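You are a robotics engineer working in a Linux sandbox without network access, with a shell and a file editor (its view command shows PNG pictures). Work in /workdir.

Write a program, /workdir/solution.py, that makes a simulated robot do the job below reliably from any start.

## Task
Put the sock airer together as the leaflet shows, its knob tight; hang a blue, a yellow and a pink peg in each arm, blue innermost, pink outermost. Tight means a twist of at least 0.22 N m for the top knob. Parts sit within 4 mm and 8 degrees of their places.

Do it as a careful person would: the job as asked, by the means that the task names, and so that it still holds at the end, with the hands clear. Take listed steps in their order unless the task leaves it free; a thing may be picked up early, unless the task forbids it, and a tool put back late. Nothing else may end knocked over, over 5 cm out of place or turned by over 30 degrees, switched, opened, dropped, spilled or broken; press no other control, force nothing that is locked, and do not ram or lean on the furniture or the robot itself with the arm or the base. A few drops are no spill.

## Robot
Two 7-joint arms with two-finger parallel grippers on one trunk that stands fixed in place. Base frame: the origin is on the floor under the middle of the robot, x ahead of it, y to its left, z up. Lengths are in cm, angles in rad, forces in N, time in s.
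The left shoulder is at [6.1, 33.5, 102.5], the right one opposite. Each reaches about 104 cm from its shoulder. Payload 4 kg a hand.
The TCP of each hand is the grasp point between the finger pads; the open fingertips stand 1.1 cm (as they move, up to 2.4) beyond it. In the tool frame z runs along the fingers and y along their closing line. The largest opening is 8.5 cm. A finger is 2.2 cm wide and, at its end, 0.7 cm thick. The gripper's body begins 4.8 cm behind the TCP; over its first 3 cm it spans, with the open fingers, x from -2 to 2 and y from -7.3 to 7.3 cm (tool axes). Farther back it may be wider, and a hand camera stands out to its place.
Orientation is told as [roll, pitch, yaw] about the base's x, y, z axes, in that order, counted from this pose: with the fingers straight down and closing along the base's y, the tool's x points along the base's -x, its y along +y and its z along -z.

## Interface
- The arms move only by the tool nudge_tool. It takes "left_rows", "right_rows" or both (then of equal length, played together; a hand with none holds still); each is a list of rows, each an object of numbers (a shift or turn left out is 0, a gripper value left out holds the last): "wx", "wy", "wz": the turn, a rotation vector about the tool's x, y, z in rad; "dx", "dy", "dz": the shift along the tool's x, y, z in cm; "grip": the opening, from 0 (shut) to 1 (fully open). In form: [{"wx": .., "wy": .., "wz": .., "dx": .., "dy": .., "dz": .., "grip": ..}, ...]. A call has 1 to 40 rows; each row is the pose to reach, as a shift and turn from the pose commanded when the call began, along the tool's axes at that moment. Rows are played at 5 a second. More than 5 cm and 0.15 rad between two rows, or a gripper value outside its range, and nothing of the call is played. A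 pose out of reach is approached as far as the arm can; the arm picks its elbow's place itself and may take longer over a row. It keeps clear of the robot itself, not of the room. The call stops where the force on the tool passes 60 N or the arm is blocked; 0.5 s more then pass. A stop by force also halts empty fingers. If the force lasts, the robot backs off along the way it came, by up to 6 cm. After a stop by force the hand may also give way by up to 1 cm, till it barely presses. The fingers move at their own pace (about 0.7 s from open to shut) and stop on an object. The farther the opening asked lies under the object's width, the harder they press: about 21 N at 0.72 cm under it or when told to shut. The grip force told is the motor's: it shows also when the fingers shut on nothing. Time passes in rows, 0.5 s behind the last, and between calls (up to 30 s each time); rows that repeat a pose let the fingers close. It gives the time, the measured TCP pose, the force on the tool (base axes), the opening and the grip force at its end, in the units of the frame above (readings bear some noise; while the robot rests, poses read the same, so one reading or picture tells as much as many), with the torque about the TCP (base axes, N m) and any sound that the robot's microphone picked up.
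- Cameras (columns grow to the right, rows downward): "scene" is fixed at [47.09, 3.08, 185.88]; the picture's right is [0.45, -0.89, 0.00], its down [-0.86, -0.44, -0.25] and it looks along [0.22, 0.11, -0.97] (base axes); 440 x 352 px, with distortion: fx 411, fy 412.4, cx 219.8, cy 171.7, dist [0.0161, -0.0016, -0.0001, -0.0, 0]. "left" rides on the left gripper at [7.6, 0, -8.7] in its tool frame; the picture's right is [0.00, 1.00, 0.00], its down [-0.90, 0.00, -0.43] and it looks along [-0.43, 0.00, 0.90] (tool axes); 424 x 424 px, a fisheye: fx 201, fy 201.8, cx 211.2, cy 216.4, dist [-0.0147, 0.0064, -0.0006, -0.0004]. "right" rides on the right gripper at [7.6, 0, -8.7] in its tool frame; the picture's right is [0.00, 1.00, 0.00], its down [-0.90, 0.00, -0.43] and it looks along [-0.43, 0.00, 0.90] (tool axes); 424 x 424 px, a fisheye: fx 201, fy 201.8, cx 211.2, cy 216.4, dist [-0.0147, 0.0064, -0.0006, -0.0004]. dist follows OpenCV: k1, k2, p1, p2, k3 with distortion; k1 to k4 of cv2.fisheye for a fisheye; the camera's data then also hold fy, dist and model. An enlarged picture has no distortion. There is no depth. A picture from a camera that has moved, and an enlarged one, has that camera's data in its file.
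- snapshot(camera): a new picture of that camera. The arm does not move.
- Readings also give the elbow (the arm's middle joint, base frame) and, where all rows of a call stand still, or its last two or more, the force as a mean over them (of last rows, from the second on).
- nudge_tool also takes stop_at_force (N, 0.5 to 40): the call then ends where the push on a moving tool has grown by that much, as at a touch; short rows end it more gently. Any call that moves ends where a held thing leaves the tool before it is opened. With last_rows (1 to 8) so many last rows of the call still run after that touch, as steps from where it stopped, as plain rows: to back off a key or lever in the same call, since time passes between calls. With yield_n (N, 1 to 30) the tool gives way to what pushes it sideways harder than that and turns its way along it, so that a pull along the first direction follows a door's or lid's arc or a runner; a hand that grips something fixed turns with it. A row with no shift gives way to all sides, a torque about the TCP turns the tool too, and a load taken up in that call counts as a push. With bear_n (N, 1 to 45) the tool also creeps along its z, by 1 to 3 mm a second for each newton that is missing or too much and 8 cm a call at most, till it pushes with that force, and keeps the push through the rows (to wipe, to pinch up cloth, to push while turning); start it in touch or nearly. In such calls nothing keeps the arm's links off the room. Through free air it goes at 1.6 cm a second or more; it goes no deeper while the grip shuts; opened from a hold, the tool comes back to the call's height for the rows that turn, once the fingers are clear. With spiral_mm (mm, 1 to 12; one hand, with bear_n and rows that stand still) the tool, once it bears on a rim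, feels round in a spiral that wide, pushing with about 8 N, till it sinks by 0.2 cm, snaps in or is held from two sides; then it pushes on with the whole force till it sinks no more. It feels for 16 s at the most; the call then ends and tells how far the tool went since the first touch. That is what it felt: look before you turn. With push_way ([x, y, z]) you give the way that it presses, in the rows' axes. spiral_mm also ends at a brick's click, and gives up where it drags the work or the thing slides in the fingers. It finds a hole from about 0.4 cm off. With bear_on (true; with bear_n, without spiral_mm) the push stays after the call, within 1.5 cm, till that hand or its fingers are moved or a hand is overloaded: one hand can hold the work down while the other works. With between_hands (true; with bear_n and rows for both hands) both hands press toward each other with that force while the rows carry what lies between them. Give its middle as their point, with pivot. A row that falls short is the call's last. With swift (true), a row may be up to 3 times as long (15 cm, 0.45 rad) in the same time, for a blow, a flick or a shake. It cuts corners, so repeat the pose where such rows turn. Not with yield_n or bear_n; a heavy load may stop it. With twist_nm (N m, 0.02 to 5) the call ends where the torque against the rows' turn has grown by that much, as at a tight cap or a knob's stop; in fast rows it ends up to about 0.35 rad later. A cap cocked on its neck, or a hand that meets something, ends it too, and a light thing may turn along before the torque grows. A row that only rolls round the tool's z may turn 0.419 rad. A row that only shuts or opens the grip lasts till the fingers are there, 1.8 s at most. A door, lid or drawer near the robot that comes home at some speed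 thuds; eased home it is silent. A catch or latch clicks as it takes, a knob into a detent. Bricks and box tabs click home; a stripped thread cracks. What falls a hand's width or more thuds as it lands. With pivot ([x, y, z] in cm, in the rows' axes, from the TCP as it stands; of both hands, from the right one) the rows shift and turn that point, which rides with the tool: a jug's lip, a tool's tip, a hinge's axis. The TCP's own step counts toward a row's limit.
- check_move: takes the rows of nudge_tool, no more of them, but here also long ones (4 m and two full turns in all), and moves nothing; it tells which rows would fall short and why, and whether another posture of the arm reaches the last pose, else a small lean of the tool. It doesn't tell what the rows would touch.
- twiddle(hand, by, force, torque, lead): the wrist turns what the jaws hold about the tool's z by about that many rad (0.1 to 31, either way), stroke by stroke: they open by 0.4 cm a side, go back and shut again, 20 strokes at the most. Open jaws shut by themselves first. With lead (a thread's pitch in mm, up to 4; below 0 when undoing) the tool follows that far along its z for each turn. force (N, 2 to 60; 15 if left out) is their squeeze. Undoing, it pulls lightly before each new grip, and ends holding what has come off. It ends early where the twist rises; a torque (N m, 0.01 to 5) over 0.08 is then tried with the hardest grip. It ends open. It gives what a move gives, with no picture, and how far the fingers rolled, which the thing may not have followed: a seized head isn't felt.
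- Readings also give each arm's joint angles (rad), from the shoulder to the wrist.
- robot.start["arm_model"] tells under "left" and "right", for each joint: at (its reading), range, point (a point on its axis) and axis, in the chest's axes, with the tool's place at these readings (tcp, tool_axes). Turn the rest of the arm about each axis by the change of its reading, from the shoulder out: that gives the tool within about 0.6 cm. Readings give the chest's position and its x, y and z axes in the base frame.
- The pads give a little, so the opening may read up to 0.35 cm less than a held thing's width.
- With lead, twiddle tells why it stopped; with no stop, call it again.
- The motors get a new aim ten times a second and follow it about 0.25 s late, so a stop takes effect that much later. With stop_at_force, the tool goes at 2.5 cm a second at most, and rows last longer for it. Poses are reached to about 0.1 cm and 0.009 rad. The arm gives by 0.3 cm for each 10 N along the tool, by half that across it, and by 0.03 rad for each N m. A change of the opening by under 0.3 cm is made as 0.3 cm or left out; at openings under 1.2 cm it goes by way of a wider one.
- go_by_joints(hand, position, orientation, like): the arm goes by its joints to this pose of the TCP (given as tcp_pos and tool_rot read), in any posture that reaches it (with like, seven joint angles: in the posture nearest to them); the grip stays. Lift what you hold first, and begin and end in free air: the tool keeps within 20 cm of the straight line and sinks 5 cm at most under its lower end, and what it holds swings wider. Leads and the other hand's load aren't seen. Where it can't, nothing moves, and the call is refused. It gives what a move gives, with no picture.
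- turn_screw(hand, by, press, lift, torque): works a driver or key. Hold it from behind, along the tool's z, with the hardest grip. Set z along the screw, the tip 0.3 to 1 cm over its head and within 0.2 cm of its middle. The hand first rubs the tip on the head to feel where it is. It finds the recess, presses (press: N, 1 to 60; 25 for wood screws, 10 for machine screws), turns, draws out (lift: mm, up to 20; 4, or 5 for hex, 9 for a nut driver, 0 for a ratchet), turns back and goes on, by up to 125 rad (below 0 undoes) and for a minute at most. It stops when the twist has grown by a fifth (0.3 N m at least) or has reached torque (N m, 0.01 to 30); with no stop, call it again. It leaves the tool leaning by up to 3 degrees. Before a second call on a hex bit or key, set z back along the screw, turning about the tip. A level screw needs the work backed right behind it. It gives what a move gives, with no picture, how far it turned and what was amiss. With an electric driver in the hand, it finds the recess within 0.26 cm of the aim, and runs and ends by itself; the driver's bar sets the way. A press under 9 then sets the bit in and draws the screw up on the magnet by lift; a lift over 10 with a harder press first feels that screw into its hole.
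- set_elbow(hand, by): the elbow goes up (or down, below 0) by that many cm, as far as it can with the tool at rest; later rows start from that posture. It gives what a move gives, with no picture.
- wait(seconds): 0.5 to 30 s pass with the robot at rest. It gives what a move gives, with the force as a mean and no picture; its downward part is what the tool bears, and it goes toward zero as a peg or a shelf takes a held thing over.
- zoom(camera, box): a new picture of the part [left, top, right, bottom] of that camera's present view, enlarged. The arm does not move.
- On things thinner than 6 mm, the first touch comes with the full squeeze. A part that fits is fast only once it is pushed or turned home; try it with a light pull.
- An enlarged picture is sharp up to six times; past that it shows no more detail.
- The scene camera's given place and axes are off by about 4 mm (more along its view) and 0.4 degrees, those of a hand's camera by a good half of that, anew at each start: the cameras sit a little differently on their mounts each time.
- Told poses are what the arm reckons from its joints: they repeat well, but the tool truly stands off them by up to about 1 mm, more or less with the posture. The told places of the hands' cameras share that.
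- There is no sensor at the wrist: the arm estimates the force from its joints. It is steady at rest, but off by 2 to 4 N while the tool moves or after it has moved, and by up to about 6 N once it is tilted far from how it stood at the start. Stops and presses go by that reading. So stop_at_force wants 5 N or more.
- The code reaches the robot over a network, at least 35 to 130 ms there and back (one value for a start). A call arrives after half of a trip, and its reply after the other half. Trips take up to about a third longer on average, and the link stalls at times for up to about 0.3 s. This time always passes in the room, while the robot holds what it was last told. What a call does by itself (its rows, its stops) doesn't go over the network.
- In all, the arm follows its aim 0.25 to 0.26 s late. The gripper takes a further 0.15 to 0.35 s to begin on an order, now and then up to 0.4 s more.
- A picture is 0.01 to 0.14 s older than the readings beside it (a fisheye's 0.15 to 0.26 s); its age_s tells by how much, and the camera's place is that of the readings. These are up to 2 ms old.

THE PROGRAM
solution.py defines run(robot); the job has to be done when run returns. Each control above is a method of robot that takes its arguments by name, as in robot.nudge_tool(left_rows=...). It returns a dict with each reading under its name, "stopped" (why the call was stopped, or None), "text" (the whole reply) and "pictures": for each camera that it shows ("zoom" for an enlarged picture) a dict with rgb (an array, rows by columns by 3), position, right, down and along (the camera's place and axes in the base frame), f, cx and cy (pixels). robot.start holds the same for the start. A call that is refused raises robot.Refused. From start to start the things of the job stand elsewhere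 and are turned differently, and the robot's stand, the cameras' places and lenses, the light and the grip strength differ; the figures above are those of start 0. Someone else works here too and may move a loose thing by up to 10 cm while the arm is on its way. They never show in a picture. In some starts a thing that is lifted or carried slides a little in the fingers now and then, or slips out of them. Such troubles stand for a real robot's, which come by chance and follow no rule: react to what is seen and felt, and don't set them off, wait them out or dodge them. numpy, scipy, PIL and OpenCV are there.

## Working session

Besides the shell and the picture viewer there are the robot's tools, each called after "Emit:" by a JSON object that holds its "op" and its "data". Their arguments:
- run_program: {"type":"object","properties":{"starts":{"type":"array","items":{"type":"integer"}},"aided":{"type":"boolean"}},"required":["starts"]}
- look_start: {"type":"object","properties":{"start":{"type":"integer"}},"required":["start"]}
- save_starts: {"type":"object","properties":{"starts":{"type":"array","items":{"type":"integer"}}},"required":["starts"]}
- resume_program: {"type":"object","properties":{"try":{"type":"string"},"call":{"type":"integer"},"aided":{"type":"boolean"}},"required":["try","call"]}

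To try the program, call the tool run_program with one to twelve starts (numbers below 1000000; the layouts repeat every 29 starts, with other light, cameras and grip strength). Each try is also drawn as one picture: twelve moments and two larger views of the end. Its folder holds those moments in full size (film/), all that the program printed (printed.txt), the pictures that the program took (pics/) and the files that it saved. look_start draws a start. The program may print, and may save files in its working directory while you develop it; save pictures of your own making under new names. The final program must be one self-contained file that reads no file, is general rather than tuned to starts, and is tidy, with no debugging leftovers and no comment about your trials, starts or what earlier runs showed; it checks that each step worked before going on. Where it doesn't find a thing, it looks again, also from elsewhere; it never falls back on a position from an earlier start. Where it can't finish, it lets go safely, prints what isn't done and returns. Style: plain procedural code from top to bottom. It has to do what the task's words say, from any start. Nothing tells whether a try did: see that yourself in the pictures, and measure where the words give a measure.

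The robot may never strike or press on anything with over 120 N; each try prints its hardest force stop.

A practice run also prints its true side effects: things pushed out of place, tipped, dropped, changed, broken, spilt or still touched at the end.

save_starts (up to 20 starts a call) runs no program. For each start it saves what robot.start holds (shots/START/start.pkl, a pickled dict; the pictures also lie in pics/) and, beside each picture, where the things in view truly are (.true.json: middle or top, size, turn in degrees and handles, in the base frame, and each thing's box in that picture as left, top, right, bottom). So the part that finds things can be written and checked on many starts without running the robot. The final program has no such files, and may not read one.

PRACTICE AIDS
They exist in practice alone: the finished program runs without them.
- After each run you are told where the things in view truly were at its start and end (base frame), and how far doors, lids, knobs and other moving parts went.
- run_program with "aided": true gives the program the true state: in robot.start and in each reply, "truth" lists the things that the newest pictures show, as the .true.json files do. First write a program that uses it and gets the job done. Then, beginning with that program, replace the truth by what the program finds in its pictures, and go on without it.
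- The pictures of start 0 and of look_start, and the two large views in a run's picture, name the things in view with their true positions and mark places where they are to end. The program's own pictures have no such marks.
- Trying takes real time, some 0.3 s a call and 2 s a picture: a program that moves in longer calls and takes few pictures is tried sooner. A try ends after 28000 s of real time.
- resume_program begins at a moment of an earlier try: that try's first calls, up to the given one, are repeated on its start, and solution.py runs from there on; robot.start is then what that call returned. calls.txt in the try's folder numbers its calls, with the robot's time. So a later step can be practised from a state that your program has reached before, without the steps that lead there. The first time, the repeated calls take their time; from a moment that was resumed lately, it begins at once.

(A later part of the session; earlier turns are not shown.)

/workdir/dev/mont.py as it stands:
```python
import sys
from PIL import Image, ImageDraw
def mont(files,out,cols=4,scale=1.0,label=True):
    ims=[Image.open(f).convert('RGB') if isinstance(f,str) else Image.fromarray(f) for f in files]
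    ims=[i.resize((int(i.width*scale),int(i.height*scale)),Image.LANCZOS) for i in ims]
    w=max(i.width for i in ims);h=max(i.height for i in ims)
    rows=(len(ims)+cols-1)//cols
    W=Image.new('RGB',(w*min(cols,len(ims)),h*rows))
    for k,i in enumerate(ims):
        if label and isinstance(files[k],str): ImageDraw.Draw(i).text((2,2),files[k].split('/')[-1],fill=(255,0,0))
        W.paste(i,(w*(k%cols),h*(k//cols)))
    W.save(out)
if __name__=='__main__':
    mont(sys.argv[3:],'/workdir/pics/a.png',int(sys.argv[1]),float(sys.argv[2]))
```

View /workdir/pics/a.png

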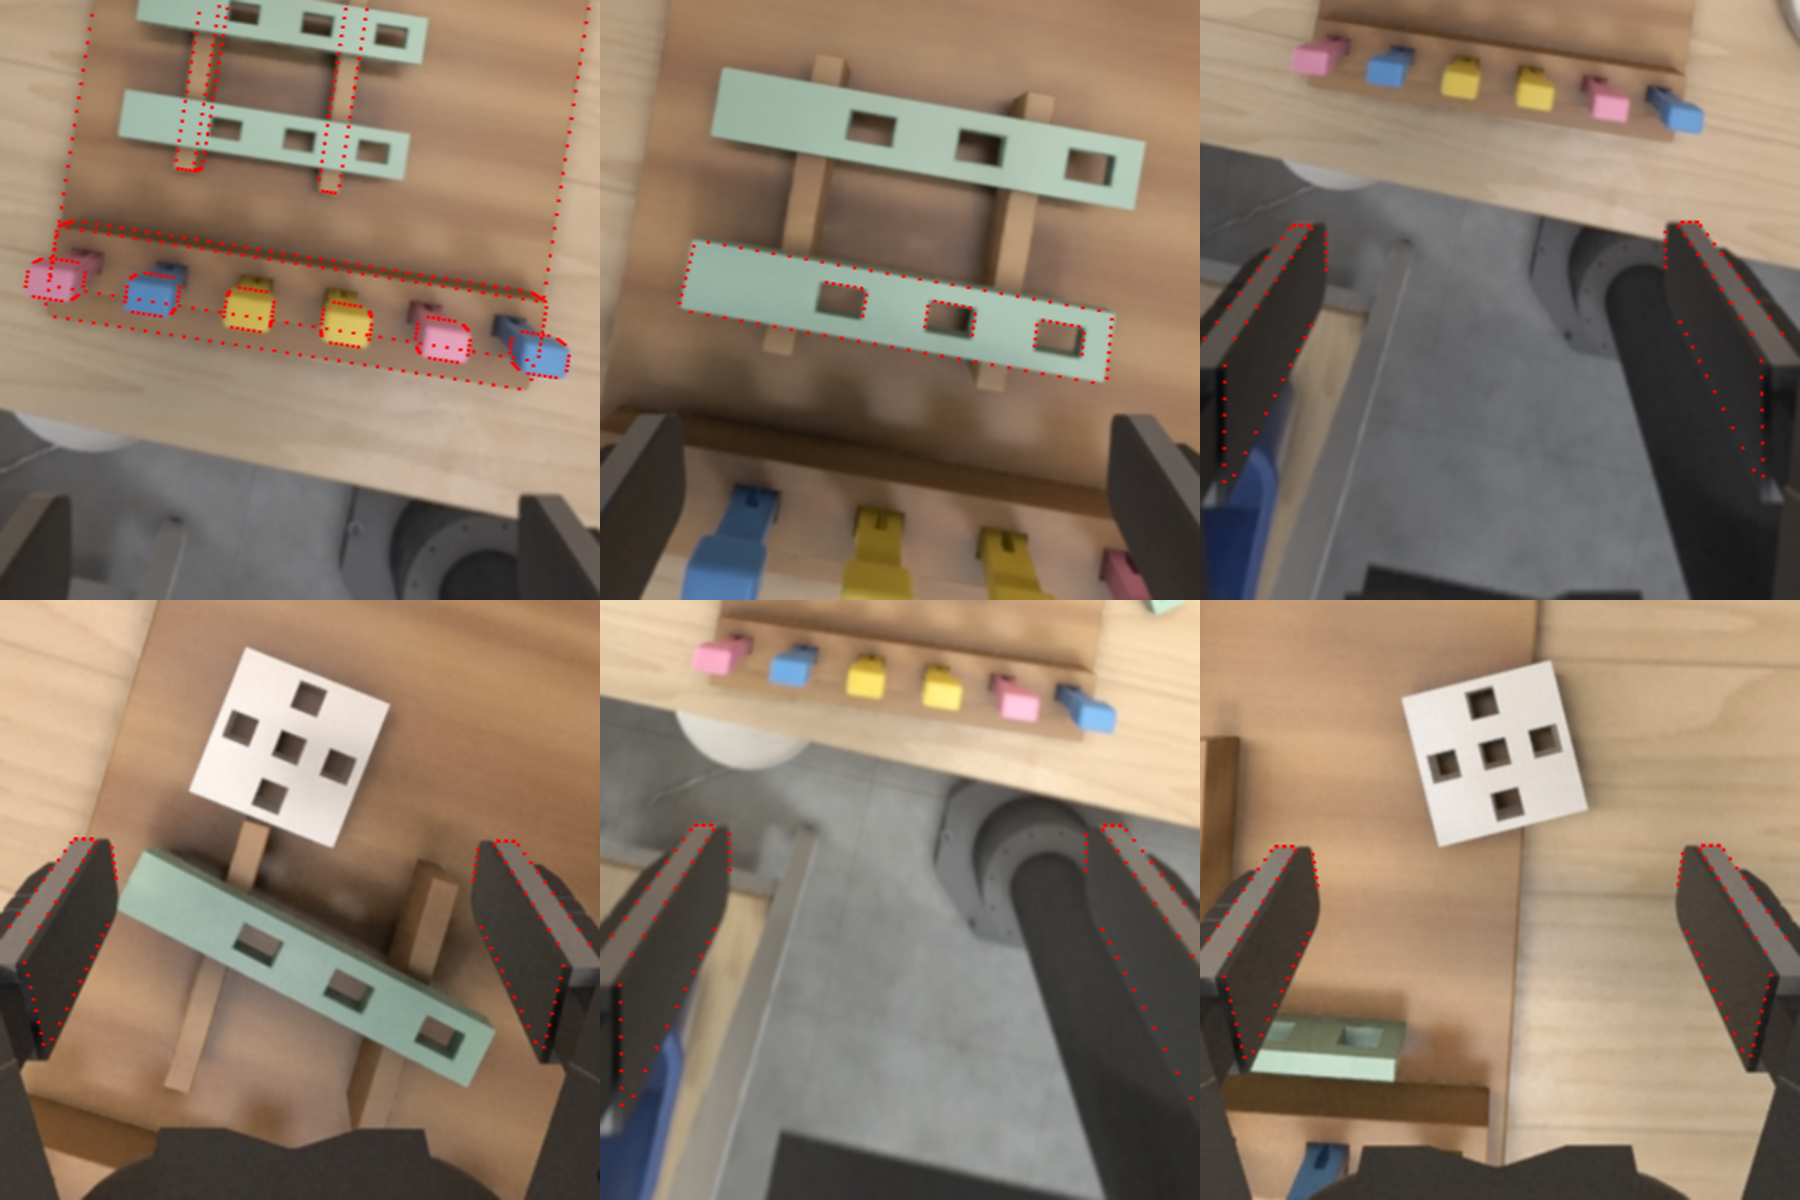

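```bash
cd /workdir && wc -l src/*.py dev/*.py && cat src/00_head.py src/10_models.py
```

```text
  144 src/00_head.py
   48 src/10_models.py
   75 src/12_parts.py
   94 src/20_fit.py
  203 src/30_robot.py
   32 dev/c1.py
   54 dev/dimlib.py
   69 dev/dims.py
   13 dev/dims2.py
   32 dev/dims3.py
   32 dev/kin_test.py
   32 dev/lib.py
   23 dev/meas.py
   14 dev/mont.py
   12 dev/tab.py
   43 dev/x1.py
   34 dev/x2.py
   39 dev/x3.py
   28 dev/x4.py
   21 dev/x5.py
   11 dev/x6.py
   12 dev/x7.py
   14 dev/x8.py
   11 dev/x9.py
   93 dev/x_base.py
    9 dev/zshow.py
 1192 total
"""Builds the sock airer: post, hub, four arms, knob, then the blue, yellow and pink pegs.

Parts are found by colour in the scene camera and measured by fitting their edges in the
hand cameras. Lengths are in cm; a pose is a 4 x 4 matrix in the base frame.
"""
import itertools

import cv2
import numpy as np
from scipy.spatial.transform import Rotation

HANDS = ("left", "right")
OTHER = {"left": "right", "right": "left"}
X, Y, Z = np.eye(3)
DOWN = np.diag([-1.0, 1.0, -1.0])
DEG = np.pi / 180
NO_BOXES = np.zeros((0, 15))

SIDE = {"left": 1, "right": -1}
SHOULDER = {hand: np.array([6.1, 33.5 * SIDE[hand], 102.5]) for hand in HANDS}
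UPPER_ARM, FOREARM, WRIST_TO_TOOL = 42.1, 31.4, 30.95
STRETCH = 71.3
FULL_OPENING = 8.5
TABLE = 72.0
BOARD = TABLE + 0.9

# What is known of the robot and of the things on the table.
state = {}


class Setback(Exception):
    """A step did not work; the caller looks again and tries anew."""


# ---------------------------------------------------------------- geometry

def unit(v):
    v = np.asarray(v, float)
    return v / (np.linalg.norm(v, axis=-1, keepdims=True) + 1e-12)


def length(v):
    return np.linalg.norm(v, axis=-1)


def turn(vector):
    return cv2.Rodrigues(np.asarray(vector, float))[0]


def turn_vector(rotation):
    return Rotation.from_matrix(rotation).as_rotvec()


def turn_onto(a, b):
    """The shortest turn, as a vector, that takes direction a to direction b."""
    axis = np.cross(a, b)
    return unit(axis) * np.arctan2(length(axis), a @ b)


def pose(position=(0, 0, 0), rotation=np.eye(3)):
    result = np.eye(4)
    result[:3, :3] = rotation
    result[:3, 3] = position
    return result


def spin(angle):
    return pose(rotation=turn(Z * angle))


def inverse(poses):
    return np.linalg.inv(poses)


def shifted(poses, offset):
    result = np.array(poses)
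    result[..., :3, 3] += offset
    return result


def apply(frame, points):
    return np.asarray(points, float) @ frame[:3, :3].T + frame[:3, 3]


def blend(a, b, share):
    rotation = a[:3, :3] @ turn(share * turn_vector(a[:3, :3].T @ b[:3, :3]))
    return pose(a[:3, 3] + share * (b[:3, 3] - a[:3, 3]), rotation)


def apart(a, b):
    """Distance and angle between two poses."""
    cosine = (np.trace(a[:3, :3].T @ b[:3, :3]) - 1) / 2
    return length(a[:3, 3] - b[:3, 3]), np.arccos(np.clip(cosine, -1, 1))


def boxes(*spans):
    """Boxes from (x0, x1, y0, y1, z0, z1); each is a row of middle, half sizes and axes."""
    spans = np.array(spans, float).reshape(-1, 3, 2)
    half = np.abs(spans[..., 1] - spans[..., 0]) / 2
    return np.c_[spans.mean(2), half, np.tile(np.eye(3).ravel(), (len(spans), 1))]


def placed(frame, solids):
    axes = solids[:, 6:].reshape(-1, 3, 3) @ frame[:3, :3].T
    return np.c_[apply(frame, solids[:, :3]), solids[:, 3:6], axes.reshape(-1, 9)]


def corners(solids):
    signs = np.array(list(itertools.product((-1, 1), repeat=3)))
    return solids[:, None, :3] + (signs * solids[:, None, 3:6]) @ solids[:, 6:].reshape(-1, 3, 3)


def clearance(first, second, enough=4.0):
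    """The least gap between two sets of boxes, by separating axes; below 0 where they overlap."""
    if not len(first) or not len(second):
        return enough
    offsets = first[:, None, :3] - second[None, :, :3]
    local = np.einsum("jak,ijk->ija", second[:, 6:].reshape(-1, 3, 3), offsets)
    rough = length(np.maximum(np.abs(local) - second[:, 3:6], 0)) - length(first[:, None, 3:6])
    i, j = np.nonzero(rough < enough)
    if not len(i):
        return enough
    a, b = first[i, 6:].reshape(-1, 3, 3), second[j, 6:].reshape(-1, 3, 3)
    crossed = unit(np.cross(a[:, :, None], b[:, None]).reshape(-1, 9, 3))
    axes = np.concatenate([a, b, crossed], 1)
    gaps = np.abs(axes @ offsets[i, j, :, None])
    gaps -= np.abs(axes @ a.transpose(0, 2, 1)) @ first[i, 3:6, None]
    gaps -= np.abs(axes @ b.transpose(0, 2, 1)) @ second[j, 3:6, None]
    return min(gaps.max(1).min(), enough)


def hidden(points, eye, solids):
    """Which of the points have a box between them and the eye."""
    if not len(solids) or not len(points):
        return np.zeros(len(points), bool)
    axes = solids[:, 6:].reshape(-1, 3, 3).transpose(0, 2, 1)
    start = (points[None] - solids[:, None, :3]) @ axes
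    way = (eye - points)[None] @ axes + 1e-9
    reach = solids[:, None, 3:6] / np.abs(way)
    enter = (-start / way - reach).max(2)
    leave = (-start / way + reach).min(2)
    return ((enter < leave) & (leave > 0) & (enter < 1)).any(0)


# ---------------------------------------------------------------- shapes of the parts

def rectangle(half_x, half_y, z, x=0.0, y=0.0):
    return np.array([(1, -1, 0), (1, 1, 0), (-1, 1, 0), (-1, -1, 0)]) * (half_x, half_y, 0) + (x, y, z)


def circle(radius, z, count=24, lobes=0.0):
    angles = (np.arange(count) + 0.5) * 2 * np.pi / count
    radii = radius + lobes * np.cos(6 * angles)
    return np.c_[radii * np.cos(angles), radii * np.sin(angles), np.full(count, z)]


def edge(start, end, face_a, face_b, rounding):
    """Samples of one edge; each is a row of point, direction, both faces' normals and rounding."""
    size = length(end - start)
    count = max(int(round(4.5 * size ** 0.65)), 1) if size > 0.6 else 1
    points = start + (end - start) * ((np.arange(count) + 0.8) / (count + 0.6))[:, None]
    return np.c_[points, np.tile(np.r_[unit(end - start), face_a, face_b, rounding], (count, 1))]


def loft(rings, rounding=0.0, ribs=True, skip=()):
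    """The edges of a body that joins the rings, lowest first, less the rings in skip."""
    rings = np.array(rings)
    nexts = np.roll(rings, -1, 1)
    walls = unit(np.cross(nexts[:-1] - rings[:-1], rings[1:] - rings[:-1]))
    faces = np.concatenate([[walls[0] * 0 - Z], walls, [walls[0] * 0 + Z]])
    edges = []
    for level, corner in np.ndindex(rings.shape[:2]):
        here = rings[level, corner]
        if level not in skip:
            edges.append(edge(here, nexts[level, corner], *faces[level:level + 2, corner], rounding))
        if ribs and level < len(walls):
            sides = walls[level, corner - 1], walls[level, corner]
            edges.append(edge(here, rings[level + 1, corner], *sides, rounding))
    return np.concatenate(edges)


def rim(ring, face):
    """The edges of a hole's mouth."""
    return np.concatenate([edge(a, b, face, unit(np.cross(Z, b - a)), 0.0)
                           for a, b in zip(ring, np.roll(ring, -1, 0))])


def block(half_x, half_y, low, high, rounding=0.0, x=0.0, y=0.0, skip=()):
    rings = [rectangle(half_x - rounding, half_y - rounding, z, x, y) for z in (low + rounding, high - rounding)]
    return loft(rings, rounding, skip=skip)
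```

```bash
cd /workdir && cat src/12_parts.py src/20_fit.py
```

```text
def shape(edges, solids, inset=0.05):
    """A part's edges, the boxes that it fills, and slightly smaller ones that block the view."""
    core = solids.copy()
    core[:, 3:6] -= inset
    return {"edges": np.concatenate(edges), "solids": solids, "core": core}


def foot_shape():
    disc = loft([circle(7.0, 0.5, 60), circle(7.0, 1.3, 60)], 0.5, ribs=False)
    edges = [disc, block(1.59, 1.59, 2.2, 5.2, skip=(0,)), rim(rectangle(0.83, 0.83, 5.2), Z)]
    plates = [placed(spin(angle), boxes((-7, 7, -2.9, 2.9, 0, 1.8))) for angle in np.arange(4) * np.pi / 4]
    result = shape(edges, np.concatenate([boxes((-1.6, 1.6, -1.6, 1.6, 0, 5.2))] + plates))
    return {**result, "core": result["core"][:1]}


def post_shape():
    body = loft([rectangle(0.62, 0.62, 0), rectangle(0.8, 0.8, 0.3), rectangle(0.8, 0.8, 13.5)])
    spigot = loft([rectangle(0.5, 0.5, 13.5), rectangle(0.5, 0.5, 15.3), rectangle(0.39, 0.39, 15.7)], skip=(0,))
    stud = loft([rectangle(0.001, 0.001, 15.8), rectangle(0.001, 0.001, 17.7)], 0.38, skip=(0, 1))
    crown = loft([circle(0.38, 17.8, 12), circle(0.3, 17.9, 12)], ribs=False, skip=(0,))
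    solids = boxes((-0.8, 0.8, -0.8, 0.8, 0.2, 13.5), (-0.5, 0.5, -0.5, 0.5, 13, 15.3),
                   (-0.32, 0.32, -0.32, 0.32, 15, 17.9))
    return shape([body, spigot, stud, crown], solids)


def hub_shape():
    holes = [(0.51, 0, 0), (0.53, 1.9, 0), (0.53, -1.9, 0), (0.53, 0, 1.9), (0.53, 0, -1.9)]
    rims = [rim(rectangle(half, half, 1.1 * side, x, y), side * Z) for half, x, y in holes for side in (1, -1)]
    return shape([block(2.8, 2.8, -1.1, 1.1)] + rims, boxes((-2.8, 2.8, -2.8, 2.8, -1.1, 1.1)))


def arm_shape():
    rims = [rim(rectangle(0.75, 0.5, 0.4 * side, x), side * Z) for x in SLOTS.values() for side in (1, -1)]
    rings = [rectangle(half, half, z, TENON) for half, z in ((0.4, -2.4), (0.51, -2.15), (0.51, -0.4))]
    solids = boxes((-6.8, 6.8, -1.1, 1.1, -0.4, 0.4), (TENON - 0.5, TENON + 0.5, -0.5, 0.5, -2.3, 0))
    return shape([block(6.8, 1.1, -0.4, 0.4), loft(rings, skip=(2,))] + rims, solids)


def knob_shape():
    base = loft([circle(2.0, z, 72, 0.09) for z in (0, 1)], ribs=False, skip=(1,))
    top = loft([circle(1.85, z, 72, 0.09) for z in (0, 1.45)], 0.15, skip=(0,))
    plates = [placed(spin(angle), boxes((-1.05, 1.05, -1.9, 1.9, 0, 1.6))) for angle in np.arange(3) * np.pi / 3]
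    return shape([base, top], np.concatenate(plates + [boxes((-1, 1, -1, 1, 0, 2.2))]), 0.2)


def peg_shape():
    shank = loft([rectangle(0.54, 0.45, -6), rectangle(0.7, 0.45, -5.05), rectangle(0.7, 0.45, -1.4)], skip=(1, 2))
    solids = boxes((-1, 1, -0.7, 0.7, -1.4, 0), (-0.65, 0.65, -0.45, 0.45, -6, 0))
    return shape([block(1, 0.7, -1.4, 0, 0.22), shank], solids, 0.12)


SLOTS = {"blue": -1.8, "yellow": 1.7, "pink": 5.2}
TENON = -6.1
SHAPES = {"foot": foot_shape(), "post": post_shape(), "hub": hub_shape(), "arm": arm_shape(),
          "knob": knob_shape(), "peg": peg_shape()}


def fingertip(opening):
    """How far the fingertips stand beyond the tool's point."""
    return 1.1 + 0.93 * (np.sqrt(5.71 ** 2 - (opening / 2 - 0.49) ** 2) - 4.30)


def hand_solids(opening, closed=None):
    """The gripper as boxes in the tool's frame; with closed, all that it sweeps while it shuts that far."""
    closed = opening if closed is None else closed
    inner, outer, tip = closed / 2, opening / 2, fingertip(closed)
    finger = boxes((-1.1, 1.1, inner, outer + 0.7, tip - 3.8, tip),
                   (-0.75, 0.75, inner, outer + 1.35, tip - 4.8, tip - 0.6),
                   (-1.9, 1.9, inner, outer + 3.05, tip - 7.5, tip - 4.3))
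    body = boxes((-2, 2, -6.6, 6.6, -9.5, -4.8), (-3.8, 3.8, -4.3, 4.3, -15, -6.5),
                 (-4.7, 4.7, -4.7, 4.7, -35, -15), (-5.7, -3, -2, 2, -11, -6.3),
                 (6.7, 10.1, -1.4, 1.4, -12, -8.3), (3, 8.5, -4.6, 4.6, -19, -12))
    return np.concatenate([finger, placed(spin(np.pi), finger), body])


# ---------------------------------------------------------------- measuring in pictures

def project(view, points):
    local = (points - view["pose"][:3, 3]) @ view["pose"][:3, :3]
    return local[..., :2] / np.maximum(local[..., 2:], 0.1) * view["f"] + view["centre"]


def sample(image, pixels):
    pixels = pixels.astype(np.float32)
    return cv2.remap(image, pixels[..., 0], pixels[..., 1], cv2.INTER_LINEAR, borderMode=cv2.BORDER_REPLICATE)


def in_picture(view, pixels, margin=2):
    return ((pixels > margin) & (pixels < np.array(view["rgb"].shape[1::-1]) - 1 - margin)).all(-1)


def visible_edges(model, where, view):
    """Edge samples that the view shows: points on the part, pixels, outward normals, outline flags."""
    eye = apply(inverse(where), view["pose"][:3, 3])
    points, along, face_a, face_b, rounding = np.split(model["edges"], [3, 6, 9, 12], 1)
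    sight = unit(eye - points)
    facing = np.sort(np.c_[(face_a * sight).sum(1), (face_b * sight).sum(1)], 1)
    outline = facing[:, 0] < 0
    outward = unit(np.cross(along, sight))
    outward *= np.where((outward * (face_a + face_b)).sum(1, keepdims=True) < 0, -1, 1)
    points = points + rounding * np.where(outline[:, None], outward, unit(face_a + face_b))
    keep = (facing[:, 1] > 0) & (outline | (rounding[:, 0] < 0.11) & (facing[:, 0] > 0.12))
    keep &= length(np.cross(along, sight)) > 0.1
    pixels = project(view, apply(where, points))
    keep &= in_picture(view, pixels)
    keep[keep] = ~hidden(points[keep], eye, model["core"])
    keep[keep] = ~hidden(apply(where, points[keep]), view["pose"][:3, 3], view["blockers"])
    points, pixels = points[keep], pixels[keep]
    tangent = unit(project(view, apply(where, points + 0.01 * along[keep])) - pixels)
    normals = np.c_[-tangent[:, 1], tangent[:, 0]]
    beyond = project(view, apply(where, points + 0.01 * outward[keep])) - pixels
    return points, pixels, normals * np.sign((normals * beyond).sum(1, keepdims=True)), outline[keep]


def nearest_edges(image, pixels, normals, reach):
    """For each pixel, how far along its normal the likeliest image edge lies, and its strength."""
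    step = 0.5 if reach < 5 else 1.0
    offsets = np.arange(-reach - 2, reach + 2.1, step)
    line = pixels[:, None] + offsets[:, None] * normals[:, None]
    aside = np.c_[-normals[:, 1], normals[:, 0]][:, None]
    profile = sum(sample(image, line + k * aside) for k in (-2, 0, 2)) / 3
    slope = length(profile[:, 2:] - profile[:, :-2]) / (2 * step)
    left, peak, right = slope[:, :-2], slope[:, 1:-1], slope[:, 2:]
    strength = peak ** 2 / (peak ** 2 + 9) * ((peak >= left) & (peak > right))
    liking = strength * np.sqrt(peak) * np.exp(-(1.5 * offsets[2:-2] / reach) ** 2)
    best = np.arange(len(pixels)), liking.argmax(1)
    between = (right - left)[best] / (2 * np.maximum((2 * peak - left - right)[best], 1e-3))
    return offsets[2:-2][best[1]] + step * np.clip(between, -1, 1), strength[best]


def nudged(where, change):
    return where @ pose(change[:3], turn(change[3:]))


def fit(model, start, views, slack, reaches=(10, 6, 4, 2.5, 2), expected=None):
    """Moves the model onto the edges in the views; gives its pose and the share of edges found.

    slack tells how far it may be from the expected pose: three shifts and three turns in its own axes.
    """
    where = start
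    expected = start if expected is None else expected
    firmness = np.diag(1 / np.square(slack))
    support = 0.0
    for reach in reaches:
        rows, offsets, strengths = [], [], []
        for view in views:
            points, pixels, normals, _ = visible_edges(model, where, view)
            if len(points) < 8:
                continue
            slopes = [project(view, apply(where, points + 0.001 * axis)) - pixels for axis in np.eye(3)]
            by_shift = np.stack([(slope * normals).sum(1) for slope in slopes], 1) * 1000
            rows.append(np.c_[by_shift, np.cross(points, by_shift)])
            offset, strength = nearest_edges(view["rgb"], pixels, normals, reach)
            offsets.append(offset)
            strengths.append(strength)
        if not rows:
            return where, 0.0
        rows, offsets, strengths = map(np.concatenate, (rows, offsets, strengths))
        back = inverse(where) @ expected
        pull = firmness @ np.r_[back[:3, 3], turn_vector(back[:3, :3])]
        change = np.zeros(6)
        for scale in (0.8, 0.4, 0.25, 0.25):
            weights = strengths / (1 + ((offsets - rows @ change) / (scale * reach)) ** 2) ** 2 * 2 / reach
            change = np.linalg.solve((rows.T * weights) @ rows + firmness, (rows.T * weights) @ offsets + pull)
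        where = nudged(where, change)
        support = np.mean(strengths * np.exp(-((offsets - rows @ change) / 1.5) ** 2))
    return where, support
```

```bash
cd /workdir && cat src/30_robot.py dev/lib.py dev/c1.py
```

```text
# ---------------------------------------------------------------- the robot

def call(name, **arguments):
    reply = getattr(state["robot"], name)(**arguments)
    if "left_tcp_pos" in reply:
        state["reading"] = reply
    return reply


def reading(hand, name):
    return np.array(state["reading"][f"{hand}_{name}"], float)


def tool(hand):
    rotation = Rotation.from_euler("xyz", reading(hand, "tool_rot")).as_matrix()
    return pose(reading(hand, "tcp_pos"), rotation @ DOWN)


def posture(hand, poses):
    """With the elbow up: the span from shoulder to wrist, the wrist's bend, its downward part, and its roll."""
    wrist = poses[..., :3, 3] - WRIST_TO_TOOL * poses[..., :3, 2] - SHOULDER[hand]
    span = length(wrist)
    across = unit(np.cross(wrist, Z))
    cosine = np.clip((span ** 2 + FOREARM ** 2 - UPPER_ARM ** 2) / (2 * span * FOREARM), -1, 1)[..., None]
    forearm = cosine * unit(wrist) - np.sqrt(1 - cosine ** 2) * np.cross(across, unit(wrist))
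    local = np.stack([np.cross(across, forearm), across, forearm], -2) @ poses[..., :3, :3]
    twist = np.arctan2(local[..., 1, 0] - local[..., 0, 1], local[..., 0, 0] + local[..., 1, 1])
    swivel = np.arctan2(-local[..., 1, 2], np.abs(local[..., 0, 2]) + 0.2)
    roll = (twist - swivel + np.pi) % (2 * np.pi) - np.pi
    return span, np.arccos(np.clip(local[..., 2, 2], -1, 1)), -local[..., 0, 2], roll


def strain(hand, poses):
    """How awkward tool poses are for the arm; infinite where they are out of its reach."""
    span, bend, downward, roll = posture(hand, poses)
    cost = (np.maximum(span - 64, 0) / 7) ** 2 + (roll / 2.5) ** 4 + (np.maximum(bend - 1.6, 0) / 0.35) ** 2
    cost = cost + 1.5 * np.clip((0.4 - downward) / 0.4, 0, 1) * np.clip((1.2 - bend) / 0.8, 0, 1)
    return np.where((span < STRETCH) & (span > 31) & (bend < 1.95) & (np.abs(roll) < 2.75), cost, np.inf)


def sweep(start, goal, long_way=False):
    """Closely spaced poses from start to goal; the tool may roll the long way round."""
    swing = turn_onto(start[:3, 2], goal[:3, 2])
    roll = turn_vector((turn(swing) @ start[:3, :3]).T @ goal[:3, :3])[2]
    if long_way:
        roll -= np.copysign(2 * np.pi, roll)
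    shift = goal[:3, 3] - start[:3, 3]
    shares = np.linspace(0, 1, int(max(length(shift), np.hypot(length(swing), roll) / 0.033)) + 2)
    return [pose(start[:3, 3] + s * shift, turn(s * swing) @ start[:3, :3] @ turn(s * roll * Z)) for s in shares]


def thinned(path):
    """As few of the poses as the limits on a row allow."""
    kept = [path[0]]
    for here, following in zip(path[1:], path[2:]):
        distance, angle = apart(kept[-1], following)
        if distance > 4.1 or angle > 0.135:
            kept.append(here)
    return kept[1:] + [path[-1]]


def steps(start, goal, step):
    distance, angle = apart(start, goal)
    count = int(max(distance / step, angle / 0.1)) + 1
    return [blend(start, goal, (k + 1) / count) for k in range(count)]


def rows_for(hand, path):
    moves = [inverse(state["aim"][hand]) @ goal for goal in path]
    values = [np.r_[turn_vector(move[:3, :3]), move[:3, 3]].tolist() for move in moves]
    return {f"{hand}_rows": [dict(zip(("wx", "wy", "wz", "dx", "dy", "dz"), row)) for row in values]}


def follow(hand, path, **options):
    """Plays the poses; tells whether the tool got to the last one. A lost load is a setback."""
    while path:
        part = list(itertools.takewhile(lambda goal: apart(state["aim"][hand], goal)[1] < 2.8, path[:40]))
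        path = path[len(part):]
        stopped = call("nudge_tool", **rows_for(hand, part), **options)["stopped"]
        distance, angle = apart(part[-1], tool(hand))
        arrived = not stopped and distance < 1.0 and angle < 0.08
        state["aim"][hand] = part[-1] if arrived else tool(hand)
        check_load(hand)
        if not arrived:
            return False
    return True


def check_load(hand):
    load = state["load"][hand]
    if load and reading(hand, "opening") < load["width"] - 0.6:
        state["load"][hand] = None
        raise Setback(f"the {load['part']['name']} left the {hand} hand")


def glide(hand, path):
    """Follows poses through free air and comes to rest."""
    if not follow(hand, path + path[-1:] * 3):
        raise Setback(f"the {hand} hand did not get where it was sent")
    distance, angle = apart(state["aim"][hand], tool(hand))
    share = 1.0 if distance > 0.13 or angle > 0.01 else 0.3
    state["aim"][hand] = blend(state["aim"][hand], tool(hand), share)


def slide(hand, goal, step=2.5):
    glide(hand, steps(state["aim"][hand], goal, step))


def press(hand, goal, force, step=0.4):
    """Moves straight on until the push has grown by force; tells whether it got to the goal."""
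    return follow(hand, steps(state["aim"][hand], goal, step) + [goal], stop_at_force=force)


def grip(hand, opening):
    if abs(reading(hand, "opening") - opening) > 0.25:
        call("nudge_tool", **{f"{hand}_rows": [{"grip": float(np.clip(opening / FULL_OPENING, 0, 1))}]})


def told_pose(picture):
    axes = np.array([picture["right"], picture["down"], picture["along"]]).T
    return pose(picture["position"], Rotation.from_matrix(axes).as_matrix())


def camera_pose(camera):
    told = state["mount"][camera] if camera == "scene" else tool(camera) @ state["mount"][camera]
    return told @ state["correction"][camera]


def zoom_box(camera, rays):
    """The part of the camera's own picture that holds the rays, or None."""
    lens = state["lens"][camera]
    angles = np.arctan2(length(rays[:, :2]), rays[:, 2])
    radii = angles if lens.get("model") == "fisheye" else np.tan(np.minimum(angles, 1.3))
    pixels = lens["f"] * radii[:, None] * unit(rays[:, :2]) + (lens["cx"], lens["cy"])
    low = np.maximum(np.floor(pixels.min(0)) - 1, 0)
    high = np.minimum(np.ceil(pixels.max(0)) + 2, lens["rgb"].shape[1::-1])
    return [int(v) for v in (*low, *high)] if (high - low).min() >= 12 else None


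def look(camera, centre, radius, scale=None):
    """A view round a point, put together from enlargements; where it can, it faces straight down.

    scale is its size in pixels to the cm; left out, one enlargement fills it.
    """
    size = 400 if scale is None else int(2 * radius * scale)
    eye = camera_pose(camera)
    sight = centre - eye[:3, 3]
    along = -Z if unit(sight)[2] < -0.75 else unit(sight)
    tilt = pose(rotation=turn(turn_onto(Z, along @ eye[:3, :3])))
    f = size / (2 * radius) * (sight @ along)
    view = {"pose": eye @ tilt, "f": f, "centre": np.zeros(2), "camera": camera, "blockers": NO_BOXES}
    view["centre"] = size / 2 - project(view, centre)
    to_rays = tilt[:3, :3] @ inverse(np.c_[f * X, f * Y, [*view["centre"], 1]])
    canvas = np.full((size, size, 3), (150, 120, 95), np.uint8)
    cuts = np.linspace(0, size, int(np.ceil(size / 400)) + 1)
    for columns, rows in itertools.product(zip(cuts, cuts[1:]), repeat=2):
        box = zoom_box(camera, np.array([(u, v, 1) for u in columns for v in rows]) @ to_rays.T)
        if box:
            picture = call("zoom", camera=camera, box=box)["pictures"]["zoom"]
            lens = np.c_[picture["f"] * X, picture["f"] * Y, [picture["cx"], picture["cy"], 1]]
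            cv2.warpPerspective(picture["rgb"], lens @ to_rays, (size, size), canvas,
                                cv2.INTER_LINEAR | cv2.WARP_INVERSE_MAP, cv2.BORDER_TRANSPARENT)
    view["rgb"] = cv2.GaussianBlur(canvas.astype(np.float32), (0, 0), 0.7)
    return view


def wake(robot):
    state.clear()
    state.update(robot=robot, reading=robot.start, lens={}, mount={}, correction={})
    state.update(aim={hand: tool(hand) for hand in HANDS}, load=dict.fromkeys(HANDS))
    for camera in ("scene",) + HANDS:
        picture = robot.start["pictures"].get(camera) or call("snapshot", camera=camera)["pictures"][camera]
        base = np.eye(4) if camera == "scene" else tool(camera)
        state["lens"][camera] = picture
        state["mount"][camera] = inverse(base) @ told_pose(picture)
        state["correction"][camera] = np.eye(4)


def facing(position, heading, lean=0.0):
    """A tool pose with the camera on the side of heading, and the fingers leaning that way."""
    return pose(position, turn(Z * (heading + np.pi)) @ turn(Y * lean) @ DOWN)


def heading_of(hand, point):
    return np.arctan2(point[1] - SHOULDER[hand][1], point[0] - SHOULDER[hand][0])


def swing_over(hand, goal):
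    """Goes to a pose by the joints, into the plain posture with the elbow up."""
    like = [-SIDE[hand] * heading_of(hand, goal[:3, 3] - WRIST_TO_TOOL * goal[:3, 2]), 0.4, 0, 1.6, 0, 1.1,
            float(posture(hand, goal)[3])]
    angles = Rotation.from_matrix(goal[:3, :3] @ DOWN).as_euler("xyz")
    call("go_by_joints", hand=hand, position=goal[:3, 3].tolist(), orientation=angles.tolist(), like=like)
    call("wait", seconds=0.5)
    state["aim"][hand] = tool(hand)
    check_load(hand)


def rest_pose(hand, outward):
    heading = SIDE[hand] * outward
    return facing(SHOULDER[hand] + turn(Z * heading) @ (30, 0, 0), heading)


import glob,pickle,sys,time,json
import numpy as np
np.set_printoptions(precision=3,suppress=True,linewidth=170)
for _f in sorted(glob.glob('/workdir/src/[0-9]*.py')):
    exec(compile(open(_f).read(),_f,'exec'))
sys.path.insert(0,'/workdir/dev')
from mont import mont
def zp(n): return pickle.load(open(glob.glob(f'/workdir/runs/{n}*')[0]+'/z.pkl','rb'))
def asview(p):
    return dict(rgb=cv2.GaussianBlur(p['rgb'].astype('f4'),(0,0),0.8),raw=p['rgb'],pose=pose(p['position'],Rotation.from_matrix(np.array([p['right'],p['down'],p['along']]).T).as_matrix()),f=p['f'],centre=np.array([p['cx'],p['cy']]),blockers=np.zeros((0,15)))
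def draw(view,items,s=2,gamma=0.8):
    im=cv2.resize((255*(np.clip(view.get('raw',view['rgb']),0,255)/255.)**gamma).astype('u1'),None,fx=s,fy=s,interpolation=cv2.INTER_CUBIC)
    for k,(model,T) in enumerate(items):
        _,px,n,o=visible_edges(model,T,view)
        for u,oo in zip(px,o): cv2.circle(im,tuple(np.round(((u+.5)*s-.5)*16).astype(int)),int(9*s),[(255,0,0),(0,0,255),(0,255,255)][k%3],-1,cv2.LINE_AA,4)
    return im
def tpose(t): return pose(t['centre'],turn(Z*t['yaw']*DEG))
def zs(name):
    z=pickle.load(open(f'/workdir/runs/{name}/z.pkl','rb'))
    for v in z.values(): v['rgb']=v['rgb'].astype('f4')
    return z
def u8(v): return np.clip(v['rgb'],0,255).astype('u1')
def wire(im,view,solids,s=1,col=(0,255,255),off=(0,0)):
    for c in corners(solids):
        p=((project(view,c)-off+.5)*s-.5)
        for i in range(8):
            for b in (1,2,4):
                if not i&b: cv2.line(im,tuple(np.round(p[i]*16).astype(int)),tuple(np.round(p[i|b]*16).astype(int)),col,1,cv2.LINE_AA,4)
    return im
def sub(view,c,r):
    u=project(view,np.array(c,float)); k=length(project(view,c+view['pose'][:3,0])-u); lo=np.maximum(u-r*k,0).astype(int); hi=(u+r*k).astype(int)
    return {**view,'rgb':view['rgb'][lo[1]:hi[1],lo[0]:hi[0]],'centre':view['centre']-lo}
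import pickle,time
def run(robot):
    wake(robot); out={}; t0=time.time()
    def keep(n,v,**k):
        out[n]={**v,'rgb':np.round(v['rgb']).astype('u1'),'tool':{h:tool(h) for h in HANDS},'opening':{h:reading(h,'opening') for h in HANDS},**k}
    for h in HANDS: swing_over(h,rest_pose(h,55*DEG)); print(h,reading(h,'joint angles'))
    eye=camera_pose('scene'); c=eye[:3,3]+eye[:3,2]*(TABLE-eye[2,3])/eye[2,2]
    T=robot.snapshot(camera='scene')['truth']
    t=time.time(); keep('scene',look('scene',c,70,14),truth=T); print('mosaic',time.time()-t,c)
    pegs=[t for t in T if 'peg' in t['name']]
    todo=[(t['name'].split()[-1],np.array(t['centre']),t) for t in T if 'peg' not in t['name']]+[('rack',np.mean([t['centre'] for t in pegs[:6]],0),pegs[:6])]
    for h in HANDS:
        first=True
        for k,(n,c,t) in enumerate(todo):
            if min(HANDS,key=lambda g:length(c-SHOULDER[g]))!=h: continue
            top=c+Z*{'post':9,'rack':8}.get(n,1)
            G=min((facing(top,heading_of(h,c),l*DEG)@pose([0,0,-8]) for l in (0,10,20,30,40,50)),key=lambda G:strain(h,G)+strain(h,shifted(G,Z*(100-G[2,3]))).clip(0,3)-G[2,2]*-3)
            hi=lambda A:within(h,shifted(A,Z*max(99-A[2,3],0)))
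            A=state['aim'][h]
            try:
                glide(h,thinned(sweep(A,hi(A)))+thinned(sweep(hi(A),hi(G)))+thinned(sweep(hi(G),G)))
            except Setback as e: print(e,n,reading(h,'joint angles')); continue
            print(h,n,np.round(posture(h,G),2),reading(h,'joint angles'))
            keep(f'{n}{k}',look(h,c+Z*4*(n=='post'),{'rack':14,'arm':10,'foot':10}.get(n,6)),truth=t)
            if n in('rack','hub'): keep(f'fingers_{h}_{n}',look(h,apply(tool(h),[0,0,0]),6.5))
        A=state['aim'][h]; G=rest_pose(h,55*DEG)
        hi=lambda A:within(h,shifted(A,Z*max(99-A[2,3],0)))
        if h=='left': glide(h,thinned(sweep(A,hi(A)))+thinned(sweep(hi(A),G)))
    pickle.dump(out,open('z.pkl','wb')); print('real',time.time()-t0,time.strftime('%X'))
def within(h,A):
    while posture(h,A)[0]>STRETCH-1.5: A=pose(A[:3,3],turn(.01*unit(np.cross(A[:3,2],A[:3,3]-SHOULDER[h])))@A[:3,:3])
    return A
```

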